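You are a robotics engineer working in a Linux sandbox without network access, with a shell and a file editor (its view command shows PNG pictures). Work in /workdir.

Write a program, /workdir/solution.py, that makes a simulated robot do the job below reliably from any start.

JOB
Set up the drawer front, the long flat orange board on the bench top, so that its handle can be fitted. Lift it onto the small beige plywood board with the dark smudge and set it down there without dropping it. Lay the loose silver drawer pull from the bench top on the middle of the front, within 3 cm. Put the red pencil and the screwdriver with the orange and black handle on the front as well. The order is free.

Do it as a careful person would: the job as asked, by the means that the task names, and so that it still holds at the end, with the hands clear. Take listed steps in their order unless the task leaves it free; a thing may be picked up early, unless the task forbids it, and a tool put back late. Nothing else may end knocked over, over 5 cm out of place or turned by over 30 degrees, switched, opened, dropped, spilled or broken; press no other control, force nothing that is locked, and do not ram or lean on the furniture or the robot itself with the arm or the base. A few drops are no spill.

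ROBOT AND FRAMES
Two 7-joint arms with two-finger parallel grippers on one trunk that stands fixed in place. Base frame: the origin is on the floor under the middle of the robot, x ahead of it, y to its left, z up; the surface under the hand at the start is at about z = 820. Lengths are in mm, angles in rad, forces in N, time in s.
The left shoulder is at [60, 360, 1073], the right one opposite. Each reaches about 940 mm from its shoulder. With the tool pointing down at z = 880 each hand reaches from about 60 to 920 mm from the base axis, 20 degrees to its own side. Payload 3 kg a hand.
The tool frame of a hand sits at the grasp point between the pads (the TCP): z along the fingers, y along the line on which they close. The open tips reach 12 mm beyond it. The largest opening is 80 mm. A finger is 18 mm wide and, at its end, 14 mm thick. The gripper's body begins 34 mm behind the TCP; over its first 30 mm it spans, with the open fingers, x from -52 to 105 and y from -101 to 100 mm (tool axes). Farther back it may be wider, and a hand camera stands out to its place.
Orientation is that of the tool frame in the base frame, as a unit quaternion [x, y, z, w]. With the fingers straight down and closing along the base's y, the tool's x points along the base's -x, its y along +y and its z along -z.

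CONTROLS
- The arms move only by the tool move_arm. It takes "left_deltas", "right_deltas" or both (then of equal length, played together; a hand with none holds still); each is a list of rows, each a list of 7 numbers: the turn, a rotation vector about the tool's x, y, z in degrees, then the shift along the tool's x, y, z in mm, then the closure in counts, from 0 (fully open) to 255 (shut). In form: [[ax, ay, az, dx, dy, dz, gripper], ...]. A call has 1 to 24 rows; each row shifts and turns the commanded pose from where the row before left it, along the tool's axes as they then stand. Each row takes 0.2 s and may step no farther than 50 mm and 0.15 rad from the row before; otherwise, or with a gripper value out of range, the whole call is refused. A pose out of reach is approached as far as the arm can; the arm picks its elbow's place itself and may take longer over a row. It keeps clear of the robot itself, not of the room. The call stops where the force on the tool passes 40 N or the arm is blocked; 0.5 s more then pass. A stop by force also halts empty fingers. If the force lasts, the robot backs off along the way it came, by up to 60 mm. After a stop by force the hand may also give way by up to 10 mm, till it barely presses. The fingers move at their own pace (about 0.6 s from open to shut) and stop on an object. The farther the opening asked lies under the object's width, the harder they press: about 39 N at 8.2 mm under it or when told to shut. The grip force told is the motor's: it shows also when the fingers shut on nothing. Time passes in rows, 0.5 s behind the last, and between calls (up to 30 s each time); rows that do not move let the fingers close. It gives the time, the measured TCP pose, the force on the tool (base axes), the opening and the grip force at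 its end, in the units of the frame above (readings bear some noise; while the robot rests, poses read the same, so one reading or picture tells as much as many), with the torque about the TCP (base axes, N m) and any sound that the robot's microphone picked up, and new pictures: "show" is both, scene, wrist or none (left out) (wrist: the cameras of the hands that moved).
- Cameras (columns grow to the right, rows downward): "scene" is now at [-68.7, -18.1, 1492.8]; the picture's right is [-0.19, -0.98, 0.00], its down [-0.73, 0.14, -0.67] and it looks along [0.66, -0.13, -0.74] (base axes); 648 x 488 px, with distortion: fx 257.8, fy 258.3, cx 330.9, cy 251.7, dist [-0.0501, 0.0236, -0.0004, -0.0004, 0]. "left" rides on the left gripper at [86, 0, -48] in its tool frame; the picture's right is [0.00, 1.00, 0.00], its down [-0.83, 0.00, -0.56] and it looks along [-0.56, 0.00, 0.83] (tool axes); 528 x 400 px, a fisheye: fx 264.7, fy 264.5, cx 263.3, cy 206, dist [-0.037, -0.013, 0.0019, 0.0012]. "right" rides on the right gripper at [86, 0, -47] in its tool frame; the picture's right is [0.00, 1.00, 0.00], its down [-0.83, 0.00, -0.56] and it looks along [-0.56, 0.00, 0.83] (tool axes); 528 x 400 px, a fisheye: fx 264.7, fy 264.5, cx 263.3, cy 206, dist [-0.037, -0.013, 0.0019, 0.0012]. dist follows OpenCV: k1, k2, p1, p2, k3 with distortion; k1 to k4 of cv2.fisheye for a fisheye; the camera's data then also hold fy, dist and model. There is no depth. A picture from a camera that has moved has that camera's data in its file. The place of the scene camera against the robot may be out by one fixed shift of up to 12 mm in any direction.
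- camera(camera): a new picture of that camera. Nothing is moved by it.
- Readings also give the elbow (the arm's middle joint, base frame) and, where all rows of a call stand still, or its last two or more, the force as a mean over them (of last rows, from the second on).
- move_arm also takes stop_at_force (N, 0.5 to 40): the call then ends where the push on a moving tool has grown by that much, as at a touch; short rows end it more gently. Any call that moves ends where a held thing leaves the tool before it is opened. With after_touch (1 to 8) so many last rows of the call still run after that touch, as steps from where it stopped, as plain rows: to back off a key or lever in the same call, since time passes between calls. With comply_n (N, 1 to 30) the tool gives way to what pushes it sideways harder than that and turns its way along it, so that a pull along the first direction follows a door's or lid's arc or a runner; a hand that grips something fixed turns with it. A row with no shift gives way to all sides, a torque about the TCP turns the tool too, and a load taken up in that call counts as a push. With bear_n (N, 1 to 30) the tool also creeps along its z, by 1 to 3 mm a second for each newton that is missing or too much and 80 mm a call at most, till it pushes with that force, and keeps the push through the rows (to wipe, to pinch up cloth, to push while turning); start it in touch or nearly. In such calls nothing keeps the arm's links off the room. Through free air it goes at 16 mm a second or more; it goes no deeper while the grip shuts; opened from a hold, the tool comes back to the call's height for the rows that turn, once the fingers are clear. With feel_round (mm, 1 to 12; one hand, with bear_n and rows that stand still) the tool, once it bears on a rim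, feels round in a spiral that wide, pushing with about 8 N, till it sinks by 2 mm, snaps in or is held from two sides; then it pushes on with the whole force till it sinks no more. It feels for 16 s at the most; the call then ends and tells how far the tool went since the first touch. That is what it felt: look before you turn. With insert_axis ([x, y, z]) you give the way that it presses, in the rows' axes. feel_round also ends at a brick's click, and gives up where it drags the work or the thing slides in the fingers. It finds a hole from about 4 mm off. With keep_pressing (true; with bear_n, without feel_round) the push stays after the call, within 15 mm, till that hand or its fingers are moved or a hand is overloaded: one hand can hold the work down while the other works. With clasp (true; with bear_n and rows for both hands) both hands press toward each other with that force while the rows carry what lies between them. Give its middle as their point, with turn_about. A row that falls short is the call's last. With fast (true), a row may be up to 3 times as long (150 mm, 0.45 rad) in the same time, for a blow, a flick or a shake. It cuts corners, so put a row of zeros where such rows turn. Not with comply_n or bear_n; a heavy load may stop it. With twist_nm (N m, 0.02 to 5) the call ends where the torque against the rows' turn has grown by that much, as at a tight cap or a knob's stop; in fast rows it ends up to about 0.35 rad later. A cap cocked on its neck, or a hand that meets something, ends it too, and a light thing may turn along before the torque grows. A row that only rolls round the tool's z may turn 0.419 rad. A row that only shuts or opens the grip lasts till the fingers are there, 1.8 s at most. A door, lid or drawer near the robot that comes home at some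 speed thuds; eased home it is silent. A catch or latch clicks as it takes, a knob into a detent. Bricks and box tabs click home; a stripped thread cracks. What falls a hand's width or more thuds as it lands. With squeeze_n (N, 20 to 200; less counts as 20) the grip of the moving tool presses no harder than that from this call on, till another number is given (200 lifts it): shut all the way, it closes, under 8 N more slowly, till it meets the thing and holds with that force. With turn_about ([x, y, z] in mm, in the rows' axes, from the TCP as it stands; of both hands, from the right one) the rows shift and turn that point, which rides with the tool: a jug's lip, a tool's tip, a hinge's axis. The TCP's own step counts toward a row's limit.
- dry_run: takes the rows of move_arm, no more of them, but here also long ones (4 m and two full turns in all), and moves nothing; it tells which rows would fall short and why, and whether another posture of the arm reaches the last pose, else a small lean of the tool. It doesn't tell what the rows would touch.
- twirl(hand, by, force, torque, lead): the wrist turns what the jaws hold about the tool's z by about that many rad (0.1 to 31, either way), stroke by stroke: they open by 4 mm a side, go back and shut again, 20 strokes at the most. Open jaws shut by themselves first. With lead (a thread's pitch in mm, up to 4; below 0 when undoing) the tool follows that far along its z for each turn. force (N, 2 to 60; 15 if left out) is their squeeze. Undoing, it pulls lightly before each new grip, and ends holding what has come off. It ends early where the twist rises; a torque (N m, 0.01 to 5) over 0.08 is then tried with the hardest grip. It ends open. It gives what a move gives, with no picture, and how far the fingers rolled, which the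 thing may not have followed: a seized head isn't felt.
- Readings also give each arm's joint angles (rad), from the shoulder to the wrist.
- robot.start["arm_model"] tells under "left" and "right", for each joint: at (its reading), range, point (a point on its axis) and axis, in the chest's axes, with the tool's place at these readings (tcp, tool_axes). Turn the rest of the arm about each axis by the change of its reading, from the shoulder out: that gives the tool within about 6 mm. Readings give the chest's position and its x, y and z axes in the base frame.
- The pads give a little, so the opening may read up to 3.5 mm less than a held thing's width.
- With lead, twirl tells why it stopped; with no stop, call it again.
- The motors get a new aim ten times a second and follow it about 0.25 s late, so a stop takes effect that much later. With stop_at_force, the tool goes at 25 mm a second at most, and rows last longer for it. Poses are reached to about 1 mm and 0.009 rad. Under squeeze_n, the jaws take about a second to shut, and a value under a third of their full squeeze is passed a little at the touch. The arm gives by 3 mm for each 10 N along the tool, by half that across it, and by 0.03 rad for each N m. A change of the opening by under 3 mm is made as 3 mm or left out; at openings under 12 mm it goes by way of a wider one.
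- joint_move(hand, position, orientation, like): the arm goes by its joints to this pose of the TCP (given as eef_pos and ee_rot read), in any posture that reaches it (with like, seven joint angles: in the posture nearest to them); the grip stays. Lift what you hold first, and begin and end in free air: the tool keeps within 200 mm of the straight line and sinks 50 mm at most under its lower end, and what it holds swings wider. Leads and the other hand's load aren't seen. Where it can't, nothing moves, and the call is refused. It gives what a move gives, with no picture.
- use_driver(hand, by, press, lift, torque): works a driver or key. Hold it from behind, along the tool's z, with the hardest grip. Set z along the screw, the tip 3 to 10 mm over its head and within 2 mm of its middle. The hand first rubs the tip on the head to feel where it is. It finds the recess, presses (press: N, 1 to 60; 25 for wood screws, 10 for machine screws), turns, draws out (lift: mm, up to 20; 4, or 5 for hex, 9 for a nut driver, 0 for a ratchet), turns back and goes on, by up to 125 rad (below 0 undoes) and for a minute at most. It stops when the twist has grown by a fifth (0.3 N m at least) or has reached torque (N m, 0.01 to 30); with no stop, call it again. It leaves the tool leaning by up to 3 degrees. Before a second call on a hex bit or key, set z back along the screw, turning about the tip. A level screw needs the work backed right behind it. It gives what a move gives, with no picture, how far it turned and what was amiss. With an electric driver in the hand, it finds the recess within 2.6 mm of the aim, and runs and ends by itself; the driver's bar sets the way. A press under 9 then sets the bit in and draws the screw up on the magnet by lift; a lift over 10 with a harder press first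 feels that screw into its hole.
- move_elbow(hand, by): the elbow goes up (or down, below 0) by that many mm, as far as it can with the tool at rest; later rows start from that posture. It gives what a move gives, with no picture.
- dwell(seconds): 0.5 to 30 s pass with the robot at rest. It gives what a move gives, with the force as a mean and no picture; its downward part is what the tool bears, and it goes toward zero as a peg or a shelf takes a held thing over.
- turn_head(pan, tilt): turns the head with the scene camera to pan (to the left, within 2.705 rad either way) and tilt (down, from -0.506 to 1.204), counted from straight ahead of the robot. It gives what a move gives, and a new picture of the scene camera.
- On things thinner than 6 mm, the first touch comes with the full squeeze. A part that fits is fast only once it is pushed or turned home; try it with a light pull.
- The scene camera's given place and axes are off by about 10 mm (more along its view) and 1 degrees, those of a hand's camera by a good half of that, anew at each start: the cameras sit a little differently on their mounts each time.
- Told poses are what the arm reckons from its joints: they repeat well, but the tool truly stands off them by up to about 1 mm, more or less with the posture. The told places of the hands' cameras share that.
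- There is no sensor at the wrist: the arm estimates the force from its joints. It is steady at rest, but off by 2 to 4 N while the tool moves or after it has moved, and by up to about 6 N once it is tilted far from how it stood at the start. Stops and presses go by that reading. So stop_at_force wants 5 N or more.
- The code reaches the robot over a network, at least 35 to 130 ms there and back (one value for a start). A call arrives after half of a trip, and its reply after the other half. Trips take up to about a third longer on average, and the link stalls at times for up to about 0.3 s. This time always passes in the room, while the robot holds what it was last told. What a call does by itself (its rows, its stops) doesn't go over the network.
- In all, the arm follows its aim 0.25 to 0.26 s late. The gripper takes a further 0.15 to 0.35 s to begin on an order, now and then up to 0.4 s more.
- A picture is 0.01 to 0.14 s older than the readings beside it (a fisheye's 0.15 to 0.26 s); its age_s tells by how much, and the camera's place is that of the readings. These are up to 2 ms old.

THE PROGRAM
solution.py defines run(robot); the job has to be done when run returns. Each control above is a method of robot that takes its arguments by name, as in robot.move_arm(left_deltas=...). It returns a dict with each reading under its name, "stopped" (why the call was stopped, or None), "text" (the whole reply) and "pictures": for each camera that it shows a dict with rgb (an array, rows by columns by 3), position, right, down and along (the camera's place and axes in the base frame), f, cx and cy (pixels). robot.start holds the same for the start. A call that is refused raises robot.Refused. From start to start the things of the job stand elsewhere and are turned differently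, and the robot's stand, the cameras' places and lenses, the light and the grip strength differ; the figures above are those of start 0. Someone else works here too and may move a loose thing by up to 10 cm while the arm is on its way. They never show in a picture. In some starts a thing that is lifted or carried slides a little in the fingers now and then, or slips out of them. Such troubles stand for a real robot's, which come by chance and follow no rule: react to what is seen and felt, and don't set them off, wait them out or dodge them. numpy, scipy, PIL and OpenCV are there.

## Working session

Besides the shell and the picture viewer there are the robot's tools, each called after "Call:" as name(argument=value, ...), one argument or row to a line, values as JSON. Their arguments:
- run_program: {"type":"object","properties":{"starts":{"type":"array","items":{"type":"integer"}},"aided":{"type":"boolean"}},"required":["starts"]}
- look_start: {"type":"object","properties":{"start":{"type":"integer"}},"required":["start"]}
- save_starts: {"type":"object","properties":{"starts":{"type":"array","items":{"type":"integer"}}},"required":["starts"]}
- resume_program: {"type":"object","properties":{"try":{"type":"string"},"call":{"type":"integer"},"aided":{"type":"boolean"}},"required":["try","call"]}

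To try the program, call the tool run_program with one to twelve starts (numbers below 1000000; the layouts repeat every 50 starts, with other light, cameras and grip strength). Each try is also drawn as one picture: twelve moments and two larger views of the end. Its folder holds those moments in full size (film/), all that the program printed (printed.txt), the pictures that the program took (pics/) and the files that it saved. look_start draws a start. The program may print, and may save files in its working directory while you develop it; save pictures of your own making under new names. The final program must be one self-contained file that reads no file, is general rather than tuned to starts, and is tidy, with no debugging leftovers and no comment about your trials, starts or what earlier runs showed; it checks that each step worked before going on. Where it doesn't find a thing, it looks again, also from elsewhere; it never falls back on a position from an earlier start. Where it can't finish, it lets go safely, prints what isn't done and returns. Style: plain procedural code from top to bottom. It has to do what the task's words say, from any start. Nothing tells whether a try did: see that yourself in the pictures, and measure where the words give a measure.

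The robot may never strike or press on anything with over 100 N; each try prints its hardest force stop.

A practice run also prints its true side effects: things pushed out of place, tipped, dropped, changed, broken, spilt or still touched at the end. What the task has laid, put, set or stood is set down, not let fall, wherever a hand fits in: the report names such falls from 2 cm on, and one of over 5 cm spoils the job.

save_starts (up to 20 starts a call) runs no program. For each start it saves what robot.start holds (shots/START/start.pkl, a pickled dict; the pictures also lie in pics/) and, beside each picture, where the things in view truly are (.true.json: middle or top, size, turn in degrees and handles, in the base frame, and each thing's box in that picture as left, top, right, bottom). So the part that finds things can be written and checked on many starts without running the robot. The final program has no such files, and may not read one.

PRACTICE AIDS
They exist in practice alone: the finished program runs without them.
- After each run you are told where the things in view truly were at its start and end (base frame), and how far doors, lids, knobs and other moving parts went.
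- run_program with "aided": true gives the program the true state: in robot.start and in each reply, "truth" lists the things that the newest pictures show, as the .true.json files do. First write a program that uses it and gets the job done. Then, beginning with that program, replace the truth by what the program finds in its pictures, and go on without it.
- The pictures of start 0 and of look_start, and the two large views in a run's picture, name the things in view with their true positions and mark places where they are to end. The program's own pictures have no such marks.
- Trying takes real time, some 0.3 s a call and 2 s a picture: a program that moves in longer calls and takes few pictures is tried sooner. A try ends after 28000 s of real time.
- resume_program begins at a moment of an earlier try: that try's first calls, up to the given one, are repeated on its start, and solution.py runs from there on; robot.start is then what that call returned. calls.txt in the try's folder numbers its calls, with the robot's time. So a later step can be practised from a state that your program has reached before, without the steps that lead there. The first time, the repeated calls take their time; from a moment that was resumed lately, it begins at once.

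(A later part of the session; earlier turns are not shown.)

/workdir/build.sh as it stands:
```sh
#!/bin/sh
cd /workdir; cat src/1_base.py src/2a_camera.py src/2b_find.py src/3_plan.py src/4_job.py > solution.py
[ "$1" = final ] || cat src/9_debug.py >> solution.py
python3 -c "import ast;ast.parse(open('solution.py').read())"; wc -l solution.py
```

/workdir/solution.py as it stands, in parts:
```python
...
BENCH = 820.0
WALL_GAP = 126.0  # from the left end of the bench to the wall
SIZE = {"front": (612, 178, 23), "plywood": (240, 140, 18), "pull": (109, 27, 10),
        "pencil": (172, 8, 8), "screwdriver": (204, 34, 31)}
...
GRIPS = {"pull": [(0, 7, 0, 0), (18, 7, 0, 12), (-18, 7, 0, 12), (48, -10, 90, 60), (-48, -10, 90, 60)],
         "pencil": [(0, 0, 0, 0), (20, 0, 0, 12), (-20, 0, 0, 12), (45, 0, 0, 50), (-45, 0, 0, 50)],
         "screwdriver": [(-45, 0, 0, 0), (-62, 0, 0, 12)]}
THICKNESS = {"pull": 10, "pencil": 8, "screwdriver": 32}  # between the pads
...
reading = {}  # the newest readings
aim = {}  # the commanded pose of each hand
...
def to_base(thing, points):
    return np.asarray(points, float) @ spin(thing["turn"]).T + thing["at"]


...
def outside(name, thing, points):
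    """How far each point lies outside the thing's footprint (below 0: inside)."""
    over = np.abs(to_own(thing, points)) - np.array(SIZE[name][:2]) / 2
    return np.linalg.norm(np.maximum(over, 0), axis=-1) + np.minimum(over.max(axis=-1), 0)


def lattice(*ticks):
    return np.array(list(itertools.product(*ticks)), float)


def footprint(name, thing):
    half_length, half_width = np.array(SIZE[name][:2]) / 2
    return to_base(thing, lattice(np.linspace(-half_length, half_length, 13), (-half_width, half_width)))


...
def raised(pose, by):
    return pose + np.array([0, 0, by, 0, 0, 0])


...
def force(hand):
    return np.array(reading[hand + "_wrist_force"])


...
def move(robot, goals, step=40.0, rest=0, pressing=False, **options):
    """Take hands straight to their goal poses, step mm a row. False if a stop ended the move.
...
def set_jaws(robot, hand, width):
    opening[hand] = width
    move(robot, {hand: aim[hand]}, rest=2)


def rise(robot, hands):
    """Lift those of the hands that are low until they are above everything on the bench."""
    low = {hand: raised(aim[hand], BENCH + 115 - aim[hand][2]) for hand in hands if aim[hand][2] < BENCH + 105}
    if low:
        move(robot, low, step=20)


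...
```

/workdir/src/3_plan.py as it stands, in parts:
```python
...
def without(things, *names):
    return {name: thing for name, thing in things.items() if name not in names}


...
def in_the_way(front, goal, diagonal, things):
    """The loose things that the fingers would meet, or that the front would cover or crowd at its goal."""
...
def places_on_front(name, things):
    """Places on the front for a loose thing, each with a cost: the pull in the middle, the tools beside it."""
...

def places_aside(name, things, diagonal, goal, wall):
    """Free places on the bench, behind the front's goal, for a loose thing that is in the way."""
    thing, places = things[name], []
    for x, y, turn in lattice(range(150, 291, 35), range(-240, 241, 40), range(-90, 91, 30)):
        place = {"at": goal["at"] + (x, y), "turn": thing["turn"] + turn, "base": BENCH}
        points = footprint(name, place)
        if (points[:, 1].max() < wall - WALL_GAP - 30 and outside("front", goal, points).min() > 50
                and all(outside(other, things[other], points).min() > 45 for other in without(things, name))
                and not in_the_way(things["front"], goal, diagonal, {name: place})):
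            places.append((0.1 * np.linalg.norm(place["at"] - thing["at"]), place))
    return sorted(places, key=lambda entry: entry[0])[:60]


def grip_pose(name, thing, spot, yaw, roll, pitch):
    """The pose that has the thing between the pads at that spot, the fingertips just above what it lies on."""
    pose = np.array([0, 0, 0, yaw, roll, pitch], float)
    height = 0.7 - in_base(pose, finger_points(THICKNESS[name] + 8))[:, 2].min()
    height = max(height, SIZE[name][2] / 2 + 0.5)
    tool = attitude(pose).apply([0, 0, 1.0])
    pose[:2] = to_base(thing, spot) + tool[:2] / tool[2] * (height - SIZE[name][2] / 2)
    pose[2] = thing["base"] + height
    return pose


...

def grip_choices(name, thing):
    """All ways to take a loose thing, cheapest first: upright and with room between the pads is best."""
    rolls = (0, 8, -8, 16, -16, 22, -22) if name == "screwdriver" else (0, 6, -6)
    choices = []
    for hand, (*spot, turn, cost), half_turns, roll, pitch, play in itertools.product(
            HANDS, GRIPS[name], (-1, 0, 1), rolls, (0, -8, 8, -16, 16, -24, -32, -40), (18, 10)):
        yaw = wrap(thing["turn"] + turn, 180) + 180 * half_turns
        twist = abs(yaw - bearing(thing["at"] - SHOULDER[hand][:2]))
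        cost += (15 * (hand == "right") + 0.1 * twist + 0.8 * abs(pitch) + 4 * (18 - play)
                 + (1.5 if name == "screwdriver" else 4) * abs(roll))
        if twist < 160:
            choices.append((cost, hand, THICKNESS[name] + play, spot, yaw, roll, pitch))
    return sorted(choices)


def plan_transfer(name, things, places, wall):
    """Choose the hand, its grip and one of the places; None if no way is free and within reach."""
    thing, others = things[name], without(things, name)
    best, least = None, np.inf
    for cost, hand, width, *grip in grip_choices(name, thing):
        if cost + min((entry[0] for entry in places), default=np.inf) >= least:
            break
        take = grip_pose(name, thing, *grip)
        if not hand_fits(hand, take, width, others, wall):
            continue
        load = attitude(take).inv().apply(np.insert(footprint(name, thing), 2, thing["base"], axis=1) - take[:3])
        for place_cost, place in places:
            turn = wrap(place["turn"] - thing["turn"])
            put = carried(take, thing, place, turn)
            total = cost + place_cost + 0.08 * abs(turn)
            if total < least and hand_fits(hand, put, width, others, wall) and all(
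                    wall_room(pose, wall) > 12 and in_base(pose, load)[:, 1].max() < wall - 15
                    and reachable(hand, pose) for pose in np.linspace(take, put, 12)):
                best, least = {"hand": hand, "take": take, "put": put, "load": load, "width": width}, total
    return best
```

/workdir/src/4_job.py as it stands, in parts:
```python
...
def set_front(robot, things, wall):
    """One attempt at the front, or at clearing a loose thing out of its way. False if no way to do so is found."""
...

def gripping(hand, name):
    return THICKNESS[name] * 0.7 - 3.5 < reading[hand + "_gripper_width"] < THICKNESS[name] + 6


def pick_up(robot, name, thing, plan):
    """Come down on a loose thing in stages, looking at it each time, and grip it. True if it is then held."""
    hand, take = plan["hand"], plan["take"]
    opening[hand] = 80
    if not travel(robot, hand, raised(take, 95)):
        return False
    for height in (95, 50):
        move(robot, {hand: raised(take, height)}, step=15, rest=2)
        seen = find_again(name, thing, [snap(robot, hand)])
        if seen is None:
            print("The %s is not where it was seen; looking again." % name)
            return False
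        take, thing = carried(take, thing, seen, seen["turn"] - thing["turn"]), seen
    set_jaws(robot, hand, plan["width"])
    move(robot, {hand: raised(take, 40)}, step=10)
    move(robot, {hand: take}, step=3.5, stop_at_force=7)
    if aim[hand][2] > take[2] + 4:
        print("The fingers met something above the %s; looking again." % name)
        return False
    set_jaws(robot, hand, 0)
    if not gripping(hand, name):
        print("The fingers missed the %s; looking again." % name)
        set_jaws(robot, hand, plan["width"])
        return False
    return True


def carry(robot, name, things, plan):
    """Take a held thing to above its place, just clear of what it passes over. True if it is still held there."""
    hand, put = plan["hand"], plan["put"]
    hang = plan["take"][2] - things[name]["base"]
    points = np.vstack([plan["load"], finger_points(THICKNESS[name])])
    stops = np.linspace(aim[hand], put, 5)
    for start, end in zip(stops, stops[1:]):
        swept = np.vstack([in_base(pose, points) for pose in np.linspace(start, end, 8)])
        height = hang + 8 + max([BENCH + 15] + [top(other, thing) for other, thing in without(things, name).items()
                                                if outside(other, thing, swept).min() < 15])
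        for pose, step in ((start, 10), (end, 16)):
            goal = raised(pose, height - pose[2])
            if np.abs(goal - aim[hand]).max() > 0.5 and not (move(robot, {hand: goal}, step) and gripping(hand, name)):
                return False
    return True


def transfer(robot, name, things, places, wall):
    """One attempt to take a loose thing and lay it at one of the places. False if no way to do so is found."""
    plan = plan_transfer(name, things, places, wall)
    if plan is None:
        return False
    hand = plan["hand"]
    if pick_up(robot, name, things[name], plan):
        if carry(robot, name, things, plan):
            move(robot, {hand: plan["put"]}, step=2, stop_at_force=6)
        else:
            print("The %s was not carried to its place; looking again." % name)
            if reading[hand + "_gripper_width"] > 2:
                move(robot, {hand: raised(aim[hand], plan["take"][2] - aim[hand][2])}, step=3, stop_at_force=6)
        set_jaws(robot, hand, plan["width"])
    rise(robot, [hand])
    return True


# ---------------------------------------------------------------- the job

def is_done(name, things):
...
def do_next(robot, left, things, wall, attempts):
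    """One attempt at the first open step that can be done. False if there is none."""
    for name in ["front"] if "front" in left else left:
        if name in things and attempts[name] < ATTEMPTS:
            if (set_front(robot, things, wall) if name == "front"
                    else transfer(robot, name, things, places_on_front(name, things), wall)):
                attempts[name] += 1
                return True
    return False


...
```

View /workdir/runs/029_start103/film.png

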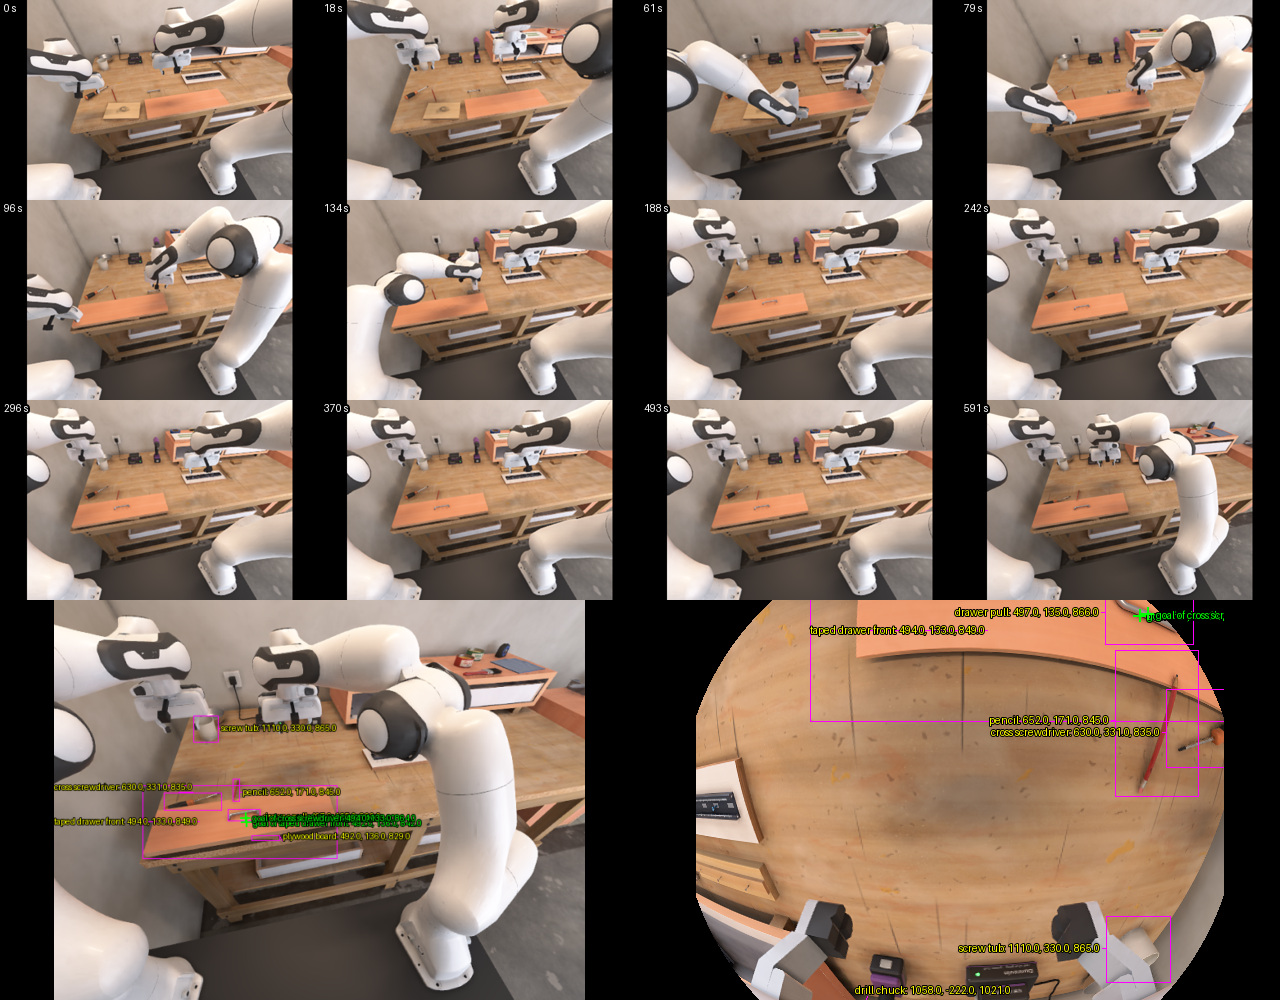

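```bash
cd /workdir && sed -n 245,300p runs/029_start101/log.txt | cut -c1-190; echo ======; grep -n "" runs/029_start102/log.txt | sed -n 245,285p | cut -c1-200
```

```text
185 374.5 transfer/carry/carry l [784.4 425.6 859.3 -14.4   0.   -8.1] F[-0.1  2.   0.2] w31.6 q[-0.2  0.7  0.1  1.6  0.   0.7 -0.4] ely397 
186 375.7 transfer/carry/carry l [784.4 425.9 885.9 -14.3   0.   -8.1] F[-0.3 -0.7 -1.5] w31.6 q[-0.2  0.7  0.1  1.6  0.   0.7 -0.4] ely396 
187 376.8 transfer/carry/carry l [758.  414.6 885.7 -22.   -0.1  -7.9] F[1.3 1.6 1.4] w31.6 q[-0.2  0.6  0.1  1.7 -0.   0.7 -0.5] ely396 
188 378.4 transfer/carry/set_jaws l [758.2 414.5 886.1 -22.   -0.2  -8. ] F[1.6 1.4 1.7] w49.7 q[-0.2  0.6  0.1  1.7 -0.   0.7 -0.5] ely396 
189 380.3 transfer/carry/set_jaws l [758.2 414.5 886.1 -22.   -0.2  -8. ] F[1.6 1.5 1.7] w0.0 q[-0.2  0.6  0.1  1.7 -0.   0.7 -0.5] ely396 
190 381.7 transfer/carry/carry l [700.8 391.6 885.4 -39.   -0.3  -7.8] F[2.  0.3 0.3] w0.0 q[-0.3  0.5  0.2  1.9 -0.   0.6 -0.8] ely399 
191 383.5 do_next/transfer/set_jaws l [701.7 391.2 885.8 -39.   -0.1  -7.9] F[1.2 0.7 0.7] w49.6 q[-0.3  0.5  0.2  1.9 -0.   0.6 -0.8] ely400 
192 384.7 do_next/transfer/rise l [701.9 391.1 935.9 -39.   -0.1  -8. ] F[0.7 1.9 0.3] w49.6 q[-0.3  0.4  0.2  1.9  0.   0.7 -0.8] ely395 
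193 387.9 survey/straighten l [ 568.9  169.3 1130.9   -0.    -0.1    9.9] F[0.5 1.3 0. ] w49.6 q[0.  0.1 0.3 1.8 0.  1.4 0.3] ely331 | r [ 569.8 -330.2 1130.7   -0.1    0.    10.1] F[ 2.5 -1
194 389.3 survey/straighten l [ 569.1  169.2 1130.8   -0.    -0.1    9.9] F[0.3 1.  0.4] w49.6 q[0.  0.1 0.3 1.8 0.  1.4 0.3] ely331 | r [ 570.  -330.1 1130.3    0.     0.1   10.2] F[ 1.4 -1
195 390.5 survey/look_from l [ 568.8  169.2 1130.9   -0.    -0.1    9.9] F[0.3 1.1 0.4] w79.7 q[0.  0.1 0.3 1.8 0.  1.4 0.3] ely331 | r [ 569.8 -330.2 1130.5    0.     0.1   10.2] F[ 1.4 -1.
196 cam left survey/look_from/snap
   TRUTH screwdriver [702. 396. 828. 146. 173.]
197 cam right survey/look_from/snap
198 393.2 survey/look_from l [ 728.6  290.1 1080.8    0.1   -0.     8.1] F[ 0.5 -0.3  0.6] w79.7 q[-0.   0.5  0.2  1.3 -0.1  1.5  0.1] ely354 | r [ 700.8  -80.1 1051.1   -0.2   -0.1    8.1] 
199 cam left survey/look_from/snap
200 cam right survey/look_from/snap
   FIND front 4 0.65 [535.4 188.8] 91 z840 err [-0.8 -1.6] -0.1
   find_boards  -> {'front': {'at': array([535.3, 187.8]), 'turn': np.float64(90.83267386378162), 'base': np.float64(838.0), 'slope': array([-0., -0.])}, 'plywood': {'at': array([532.7, 188.
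   FIND pull 4 0.77 [533.8 186.3] 91 z861 err [ 0.7 -0.2] 0.1
   FIND pencil 4 0.82 [539.1  10.3] 91 z861 err [5.3 0.8] -0.1
   FIND screwdriver 4 0.78 [700.7 393.9] 147 z820 err [-0.1  2.5] 0.5
   plan_transfer screwdriver -> {'hand': 'left', 'take': array([738.2, 369. , 836. , -33.5,   0. ,   0. ]), 'put': array([533.4, 322.8, 877. , -89.2,   0. ,   0. ]), 'width': 50}
201 414.8 transfer/pick_up/travel r [ 479.8 -359.9 1100.2   -0.2   -0.1   -0.3] F[ 2.2 -1.   0.7] w79.9 q[ 0.1 -0.4 -0.1  2.4 -0.   1.1  0. ] ely-368 
202 416.7 transfer/pick_up/travel l [736.9 369.6 931.2 -33.4   0.1  -0. ] F[-0.5  2.   0.5] w79.7 q[-0.2  0.5  0.2  1.7 -0.1  0.9 -0.5] ely390 
203 417.9 do_next/transfer/pick_up l [737.2 369.1 931.8 -33.4   0.1  -0. ] F[-0.3  2.   0.7] w79.7 q[-0.2  0.5  0.2  1.7 -0.1  0.9 -0.5] ely390 
204 cam left do_next/transfer/pick_up/snap
   AGAIN screwdriver ok 0.80 shift 2.0 -0.4 err [1.5 1.3] 0.1
205 419.8 do_next/transfer/pick_up l [736.2 370.4 887.3 -33.9   0.1   0.1] F[-0.2  2.2  1.1] w79.7 q[-0.2  0.6  0.2  1.7 -0.2  0.9 -0.5] ely393 
206 cam left do_next/transfer/pick_up/snap
   AGAIN screwdriver ok 0.80 shift 1.9 0.4 err [-0.4  1.1] 0.5
207 421.5 transfer/pick_up/set_jaws l [736.2 370.5 887.4 -33.9   0.1   0.1] F[-0.3  2.1  1.2] w49.6 q[-0.2  0.6  0.2  1.7 -0.2  0.9 -0.5] ely393 
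208 422.5 do_next/transfer/pick_up l [738.6 370.4 876.8 -33.2   0.    0.1] F[-1.8  2.1  2.2] w49.6 q[-0.2  0.6  0.2  1.7 -0.2  0.8 -0.5] ely392 
209 425.5 do_next/transfer/pick_up l [738.4 370.2 837.8 -33.4   0.1   0.1] F[0.4 1.5 3.1] w49.6 q[-0.2  0.7  0.2  1.7 -0.2  0.8 -0.5] ely394 
210 427.0 transfer/pick_up/set_jaws l [738.2 370.2 837.7 -33.4   0.1  -0. ] F[-0.1  1.2  3. ] w32.5 q[-0.2  0.7  0.2  1.7 -0.2  0.8 -0.5] ely394 
211 428.6 transfer/carry/carry l [737.9 370.5 886.6 -33.4   0.1  -0. ] F[ 0.5  1.5 -0.8] w32.5 q[-0.2  0.6  0.2  1.7 -0.2  0.9 -0.5] ely392 
212 430.0 transfer/carry/carry l [687.2 358.5 886.4 -47.4  -0.    0. ] F[ 2.7 -0.3 -0.4] w32.3 q[-0.3  0.5  0.3  1.9 -0.2  0.8 -0.7] ely396 
213 431.4 transfer/carry/carry l [635.2 346.8 886.1 -61.3   0.1   0.1] F[3.6 3.1 0. ] w32.3 q[-0.3  0.4  0.4  2.1 -0.2  0.7 -0.9] ely393 
214 432.7 transfer/carry/carry l [584.4 334.7 886.9 -75.    0.2   0.3] F[3.5 2.1 0.2] w32.3 q[-0.4  0.2  0.4  2.3 -0.2  0.6 -1.1] ely385 
215 434.1 transfer/carry/carry l [532.5 322.7 886.9 -89.2   0.2   0.3] F[ 3.5  2.4 -0.1] w32.3 q[-0.4  0.1  0.5  2.5 -0.1  0.6 -1.4] ely369 
216 435.4 do_next/transfer l [532.5 322.3 884.9 -89.    0.4   0.2] F[2.5 0.6 1. ] w32.3 q[-0.4  0.1  0.5  2.5 -0.1  0.6 -1.4] ely370 stopped in row 3 (left hand): the force on the tool chang
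217 436.9 do_next/transfer/set_jaws l [532.8 322.4 885.2 -88.9  -0.2   0.2] F[2.8 1.1 2.1] w50.5 q[-0.4  0.1  0.5  2.5 -0.1  0.5 -1.4] ely370 
218 438.1 do_next/transfer/rise l [531.7 322.  934.3 -89.   -0.1   0.2] F[-0.6  1.4  0.8] w50.3 q[-0.4 -0.   0.5  2.5  0.   0.7 -1.5] ely351 
219 441.3 survey/straighten l [ 567.6  170.9 1129.9   -0.1    0.4    9.8] F[1.  4.2 0. ] w50.3 q[-0.3  0.1  0.6  1.8  0.   1.4  0.3] ely337 | r [ 569.2 -330.  1130.4   -0.2    0.     9.8] F[
220 443.2 survey/straighten l [ 567.6  170.8 1129.7   -0.1    0.2    9.8] F[0.7 2.7 0.1] w50.3 q[0.  0.  0.3 1.8 0.  1.4 0.3] ely332 | r [ 570.  -330.4 1130.6   -0.2    0.     9.8] F[ 0.6 -0
221 444.4 survey/look_from l [ 569.8  170.4 1130.7   -0.1    0.2    9.8] F[-0.3  2.9 -0.5] w79.9 q[0.  0.1 0.3 1.8 0.  1.4 0.3] ely331 | r [ 570.  -330.4 1130.6   -0.2    0.     9.8] F[ 0.6 
222 cam left survey/look_from/snap
   TRUTH front [493. 175. 849. -69.   0.]
   TRUTH plywood [489. 177. 829. -89.   0.]
   TRUTH pull [491. 174. 866. -69. 180.]
   TRUTH pencil [559.   5. 865. 111.  36.]
   TRUTH screwdriver [641. 400. 835. 129.  22.]
223 cam right survey/look_from/snap
224 447.2 survey/look_from l [ 729.3  290.6 1079.8    0.1    0.3    8.1] F[-0.9  1.4  0. ] w79.9 q[-0.   0.5  0.2  1.3 -0.1  1.5  0.1] ely353 | r [ 701.1  -80.7 1050.2   -0.5   -0.1    7.9] 
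225 cam left survey/look_from/snap
226 cam right survey/look_from/snap
======
245:185 363.4 transfer/carry/carry l [812.1 363.3 859.8  45.6  -0.    0. ] F[-1.5 -0.2 -1.6] w31.9 q[ 0.1  0.9 -0.2  1.3  0.2  1.   0.7] ely335 
246:186 364.8 transfer/carry/carry l [764.7 348.4 859.5  23.1  -0.1  -0.1] F[-1.5 -0.8 -0.4] w31.9 q[ 0.1  0.7 -0.1  1.6  0.1  0.9  0.4] ely336 
247:187 365.9 transfer/carry/carry l [764.8 348.4 885.3  23.2  -0.1  -0.1] F[-0.6 -1.8 -2. ] w31.9 q[ 0.1  0.7 -0.1  1.6  0.1  0.9  0.4] ely337 
248:188 367.3 transfer/carry/carry l [717.9 333.9 885.8   0.5  -0.    0.2] F[-0.2 -0.6 -1. ] w31.9 q[ 0.1  0.6 -0.1  1.8  0.   0.8  0. ] ely342 
249:189 368.8 transfer/carry/carry l [670.7 319.5 885.8 -22.3  -0.1   0.2] F[-1.2 -1.1 -0.8] w31.9 q[ 0.1  0.4  0.   2.  -0.   0.7 -0.3] ely347 
250:190 370.2 transfer/carry/carry l [623.9 305.  885.5 -45.    0.3   0. ] F[-0.2 -0.6 -1.8] w31.9 q[ 0.   0.3  0.1  2.2 -0.   0.7 -0.7] ely351 
251:191 371.8 transfer/carry/set_jaws l [624.  304.7 885.6 -45.2   0.3   0. ] F[-0.1 -0.6  0.6] w49.9 q[ 0.   0.3  0.1  2.2 -0.   0.7 -0.7] ely350 
252:192 373.3 transfer/carry/set_jaws l [624.  304.6 885.6 -45.2   0.3   0. ] F[ 0.1 -0.7  0.6] w31.3 q[ 0.   0.3  0.1  2.2 -0.   0.7 -0.7] ely350 
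253:193 374.3 transfer/carry/carry l [595.5 295.6 888.1 -59.1  -0.1  -0.4] F[ 2.6 -0.5  2.7] w31.3 q[-0.   0.3  0.1  2.3 -0.   0.6 -0.9] ely350 
254:194 375.1 transfer/carry/carry l [595.5 295.4 888.2 -59.6  -0.4   0.1] F[-0.3  2.6 10.3] w31.3 q[-0.   0.3  0.1  2.3 -0.1  0.6 -0.9] ely350 
255:195 376.0 transfer/carry/carry l [567.1 285.  888.3 -73.4  -0.4  -0.1] F[ 3.5 -1.  14.4] w31.3 q[-0.   0.2  0.2  2.4 -0.1  0.6 -1.1] ely350 
256:196 376.8 transfer/carry/carry l [567.3 285.2 888.3 -73.5   0.1  -0.4] F[ 2.4 -3.3 22.7] w31.3 q[-0.   0.2  0.2  2.4 -0.   0.6 -1.1] ely351 
257:197 377.8 transfer/carry/carry l [538.  277.5 887.8 -87.2  -0.4  -0.3] F[ 4.2 -0.7 24.6] w31.3 q[-0.1  0.1  0.2  2.5 -0.   0.6 -1.3] ely349 
258:198 378.5 transfer/carry/carry l [537.9 277.3 887.9 -87.6  -0.5   0.3] F[ 5.7  2.3 32. ] w31.3 q[-0.   0.1  0.2  2.5 -0.1  0.6 -1.3] ely348 
259:199 379.5 transfer/carry/carry l [ 511.9  268.8  887.  -101.1   -0.7   -0.1] F[19.1  4.1 32.5] w31.6 q[-0.1  0.1  0.3  2.5 -0.   0.5 -1.5] ely345 
260:200 380.4 do_next/transfer l [ 511.   268.9  886.7 -101.1   -0.5   -0.1] F[-1.1 -0.9  1.1] w31.6 q[-0.1  0.1  0.3  2.5 -0.   0.5 -1.5] ely345 stopped in row 2 (left hand): the force on the tool pa
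261:201 381.9 do_next/transfer/set_jaws l [ 512.   268.5  886.6 -101.1   -0.5   -0.1] F[-0.9 -1.9  0. ] w49.6 q[-0.1  0.1  0.3  2.5 -0.   0.5 -1.5] ely346 
262:202 383.1 do_next/transfer/rise l [ 511.8  269.   934.9 -101.1   -0.7   -0.1] F[-0.7 -1.9  0. ] w49.6 q[-0.1 -0.   0.3  2.5  0.   0.7 -1.6] ely343 
263:203 386.9 survey/look_from l [ 570.   170.7 1130.3   -0.1   -0.2    9.9] F[-1.4 -0.5 -0.5] w80.0 q[-0.   0.1  0.4  1.8  0.   1.4  0.3] ely332 | r [ 569.7 -330.9 1129.8    0.1   -0.1    9.6] F[-0.6
264:204 cam left survey/look_from/snap
265:   TRUTH screwdriver [516. 314. 876.  82.   0.]
266:205 cam right survey/look_from/snap
267:206 389.6 survey/look_from l [ 729.7  290.7 1081.     0.1    0.2    7.8] F[ 0.3 -0.8 -1.2] w80.0 q[-0.1  0.5  0.2  1.3 -0.1  1.5  0.2] ely359 | r [ 698.6  -81.1 1050.2    0.4    0.3    7.7] F[-0.8
268:207 cam left survey/look_from/snap
269:208 cam right survey/look_from/snap
270:   FIND front 4 0.66 [481.8 135.2] 79 z838 err [-1.5  1.6] -0.2
271:   find_boards  -> {'front': {'at': array([480.1, 135.1]), 'turn': np.float64(78.60937566902095), 'base': np.float64(838.0), 'slope': array([ 0., -0.])}, 'plywood': {'at': array([486.8, 135.3]), '
272:   FIND pull 4 0.71 [479.4 136.4] 259 z861 err [-0.1 -1.7] 0.3
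273:   FIND pencil 4 0.64 [445.1 -38.7] 79 z861 err [4.8 0. ] -0.1
274:   FIND screwdriver 4 0.59 [515.  314.3] 82 z861 err [0.2 1. ] -0.3
```

```bash
cd /workdir && cp -r src v/src_before_draw && python3 - <<'EOF'
import re
p=open('src/3_plan.py').read()
old=p[p.index('def places_aside'):p.index('def grip_pose')]
new='''def free_on_bench(name, place, things, wall):
    points = footprint(name, place)
    return points[:, 1].max() < wall - WALL_GAP - 30 and all(
        outside(other, thing, points).min() > 45 for other, thing in without(things, name).items())


def places_aside(name, things, diagonal, goal, wall):
    """Free places on the bench, behind the front's goal, for a loose thing that is in the way."""
    thing, places = things[name], []
    for x, y, turn in lattice(range(150, 291, 35), range(-240, 241, 40), range(-90, 91, 30)):
        place = {"at": goal["at"] + (x, y), "turn": thing["turn"] + turn, "base": BENCH}
        if (free_on_bench(name, place, things, wall) and outside("front", goal, footprint(name, place)).min() > 50
                and not in_the_way(things["front"], goal, diagonal, {name: place})):
            places.append((0.1 * np.linalg.norm(place["at"] - thing["at"]), place))
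    return sorted(places, key=lambda entry: entry[0])[:60]


def places_nearby(name, things, wall):
    """Free places on the bench that a loose thing can be slid to."""
    places = []
    for shift in lattice(range(0, 121, 15), range(-90, 46, 15)):
        place = dict(things[name], at=things[name]["at"] + shift)
        if free_on_bench(name, place, things, wall):
            places.append((np.hypot(*shift), place))
    return places


'''
p=p.replace(old,new)
p=p.replace('def grip_choices(name, thing):','def grip_choices(name, thing, grips):')
p=p.replace('HANDS, GRIPS[name], (-1, 0, 1)','HANDS, grips, (-1, 0, 1)')
p=p.replace('def plan_transfer(name, things, places, wall):\n    """Choose the hand, its grip and one of the places;','def plan_transfer(name, things, grips, places, wall):\n    """Choose the hand, one of the grips and one of the places;')
p=p.replace('grip_choices(name, thing):','grip_choices(name, thing, grips):')
open('src/3_plan.py','w').write(p)

j=open('src/4_job.py').read()
j=j.replace('''def gripping(hand, name):
    return THICKNESS[name] * 0.7 - 3.5 < reading[hand + "_gripper_width"] < THICKNESS[name] + 6
''','''def empty(hand):
    return reading[hand + "_gripper_width"] < 2


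def hangs_free(hand, name):
    """Whether the jaws stand as wide as the thing is thick, and nothing pushes against it."""
    return (THICKNESS[name] * 0.7 - 3.5 < reading[hand + "_gripper_width"] < THICKNESS[name] + 6
            and np.linalg.norm(force(hand)) < 14)
''')
j=j.replace('''    if not gripping(hand, name):
        print("The fingers missed''','''    if empty(hand):
        print("The fingers missed''')
j=j.replace('''            if np.abs(goal - aim[hand]).max() > 0.5 and not (move(robot, {hand: goal}, step) and gripping(hand, name)):
                return False
''','''            if np.abs(goal - aim[hand]).max() > 0.5 and not move(robot, {hand: goal}, step):
                return False
            if not gripping(hand, name) or np.linalg.norm(force(hand)) > 14:
                return False
''')
j=j.replace('''def hangs_free(hand, name):
    """Whether the jaws stand as wide as the thing is thick, and nothing pushes against it."""
    return (THICKNESS[name] * 0.7 - 3.5 < reading[hand + "_gripper_width"] < THICKNESS[name] + 6
            and np.linalg.norm(force(hand)) < 14)
''','''def gripping(hand, name):
    return THICKNESS[name] * 0.7 - 3.5 < reading[hand + "_gripper_width"] < THICKNESS[name] + 6
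''')
j=j.replace('''just clear of what it passes over. True if it is still held there."""''','''just clear of what it passes over. False if it is lost or gets caught."""''')
j=j.replace('plan = plan_transfer(name, things, places, wall)','plan = plan_transfer(name, things, GRIPS[name], places, wall)')
j=j.replace('        if carry(robot, name, things, plan):','        if gripping(hand, name) and carry(robot, name, things, plan):')
j=j.replace('            if reading[hand + "_gripper_width"] > 2:','            if not empty(hand):')
j=j.replace('''# ---------------------------------------------------------------- the job
''','''def draw_clear(robot, name, things, wall):
    """Take a loose thing by its end farther from the front and slide it away. False if no way to do so is found."""
    ends = [(side * (SIZE[name][0] / 2 - 24), GRIPS[name][0][1], 0, 0) for side in (1, -1)]
    end = max(ends, key=lambda grip: outside("front", things["front"], to_base(things[name], grip[:2])))
    plan = plan_transfer(name, things, [end], places_nearby(name, things, wall), wall)
    if plan is None:
        return False
    hand = plan["hand"]
    if pick_up(robot, name, things[name], plan):
        move(robot, {hand: raised(aim[hand] + plan["put"] - plan["take"], 2)}, step=5, stop_at_force=12)
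        set_jaws(robot, hand, plan["width"])
    rise(robot, [hand])
    return True


def lay_on_front(robot, name, things, wall):
    """One attempt at a loose thing; one that lies against the front is first drawn clear. False if there is no way."""
    thing = things[name]
    gap = outside("front", things["front"], footprint(name, thing)).min() if thing["base"] == BENCH else np.inf
    if gap > 6 and transfer(robot, name, things, places_on_front(name, things), wall):
        return True
    return gap < 45 and draw_clear(robot, name, things, wall)


# ---------------------------------------------------------------- the job
''')
j=j.replace('''            if (set_front(robot, things, wall) if name == "front"
                    else transfer(robot, name, things, places_on_front(name, things), wall)):
''','''            if set_front(robot, things, wall) if name == "front" else lay_on_front(robot, name, things, wall):
''')
open('src/4_job.py','w').write(j)
EOF
diff -r v/src_before_draw src | head -150
cat > v/slip.txt <<'EOF'

_carry=carry
_slipped=set()
def carry(robot,name,things,plan):
    if name in _slipped or things['front']['base']<825: return _carry(robot,name,things,plan)
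    _slipped.add(name)
    rng=np.random.default_rng(int(abs(things[name]['at'][0]*7+things[name]['at'][1]*3)))
    hand=plan['hand']; want=rng.uniform(15,65)
    part=next(p for p in np.linspace(0.05,1,60) if outside('front',things['front'],aim[hand]+p*(plan['put']-aim[hand]))<want)
    _carry(robot,name,things,dict(plan,put=aim[hand]+part*(plan['put']-aim[hand])))
    print('SLIP',name,round(want),aim[hand])
    set_jaws(robot,hand,plan['width'])
    move(robot,{hand:raised(aim[hand],30)}); set_jaws(robot,hand,0)
    return False
_dc=draw_clear
def draw_clear(robot,name,things,wall):
    r=_dc(robot,name,things,wall); print('DRAW',name,r); return r
EOF
./build.sh && cat v/slip.txt >> solution.py
```

```text
diff -r v/src_before_draw/3_plan.py src/3_plan.py
125a126,131
> def free_on_bench(name, place, things, wall):
>     points = footprint(name, place)
>     return points[:, 1].max() < wall - WALL_GAP - 30 and all(
>         outside(other, thing, points).min() > 45 for other, thing in without(things, name).items())
> 
> 
131,133c137
<         points = footprint(name, place)
<         if (points[:, 1].max() < wall - WALL_GAP - 30 and outside("front", goal, points).min() > 50
<                 and all(outside(other, things[other], points).min() > 45 for other in without(things, name))
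---
>         if (free_on_bench(name, place, things, wall) and outside("front", goal, footprint(name, place)).min() > 50
138a143,152
> def places_nearby(name, things, wall):
>     """Free places on the bench that a loose thing can be slid to."""
>     places = []
>     for shift in lattice(range(0, 121, 15), range(-90, 46, 15)):
>         place = dict(things[name], at=things[name]["at"] + shift)
>         if free_on_bench(name, place, things, wall):
>             places.append((np.hypot(*shift), place))
>     return places
> 
> 
164c178
< def grip_choices(name, thing):
---
> def grip_choices(name, thing, grips):
169c183
<             HANDS, GRIPS[name], (-1, 0, 1), rolls, (0, -8, 8, -16, 16, -24, -32, -40), (18, 10)):
---
>             HANDS, grips, (-1, 0, 1), rolls, (0, -8, 8, -16, 16, -24, -32, -40), (18, 10)):
179,180c193,194
< def plan_transfer(name, things, places, wall):
<     """Choose the hand, its grip and one of the places; None if no way is free and within reach."""
---
> def plan_transfer(name, things, grips, places, wall):
>     """Choose the hand, one of the grips and one of the places; None if no way is free and within reach."""
183c197
<     for cost, hand, width, *grip in grip_choices(name, thing):
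---
>     for cost, hand, width, *grip in grip_choices(name, thing, grips):
diff -r v/src_before_draw/4_job.py src/4_job.py
106a107,110
> def empty(hand):
>     return reading[hand + "_gripper_width"] < 2
> 
> 
131c135
<     if not gripping(hand, name):
---
>     if empty(hand):
139c143
<     """Take a held thing to above its place, just clear of what it passes over. True if it is still held there."""
---
>     """Take a held thing to above its place, just clear of what it passes over. False if it is lost or gets caught."""
150c154,156
<             if np.abs(goal - aim[hand]).max() > 0.5 and not (move(robot, {hand: goal}, step) and gripping(hand, name)):
---
>             if np.abs(goal - aim[hand]).max() > 0.5 and not move(robot, {hand: goal}, step):
>                 return False
>             if not gripping(hand, name) or np.linalg.norm(force(hand)) > 14:
157c163
<     plan = plan_transfer(name, things, places, wall)
---
>     plan = plan_transfer(name, things, GRIPS[name], places, wall)
162c168
<         if carry(robot, name, things, plan):
---
>         if gripping(hand, name) and carry(robot, name, things, plan):
166c172
<             if reading[hand + "_gripper_width"] > 2:
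---
>             if not empty(hand):
172a179,202
> def draw_clear(robot, name, things, wall):
>     """Take a loose thing by its end farther from the front and slide it away. False if no way to do so is found."""
>     ends = [(side * (SIZE[name][0] / 2 - 24), GRIPS[name][0][1], 0, 0) for side in (1, -1)]
>     end = max(ends, key=lambda grip: outside("front", things["front"], to_base(things[name], grip[:2])))
>     plan = plan_transfer(name, things, [end], places_nearby(name, things, wall), wall)
>     if plan is None:
>         return False
>     hand = plan["hand"]
>     if pick_up(robot, name, things[name], plan):
>         move(robot, {hand: raised(aim[hand] + plan["put"] - plan["take"], 2)}, step=5, stop_at_force=12)
>         set_jaws(robot, hand, plan["width"])
>     rise(robot, [hand])
>     return True
> 
> 
> def lay_on_front(robot, name, things, wall):
>     """One attempt at a loose thing; one that lies against the front is first drawn clear. False if there is no way."""
>     thing = things[name]
>     gap = outside("front", things["front"], footprint(name, thing)).min() if thing["base"] == BENCH else np.inf
>     if gap > 6 and transfer(robot, name, things, places_on_front(name, things), wall):
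>         return True
>     return gap < 45 and draw_clear(robot, name, things, wall)
> 
> 
192,193c222
<             if (set_front(robot, things, wall) if name == "front"
<                     else transfer(robot, name, things, places_on_front(name, things), wall)):
---
>             if set_front(robot, things, wall) if name == "front" else lay_on_front(robot, name, things, wall):
1122 solution.py
```

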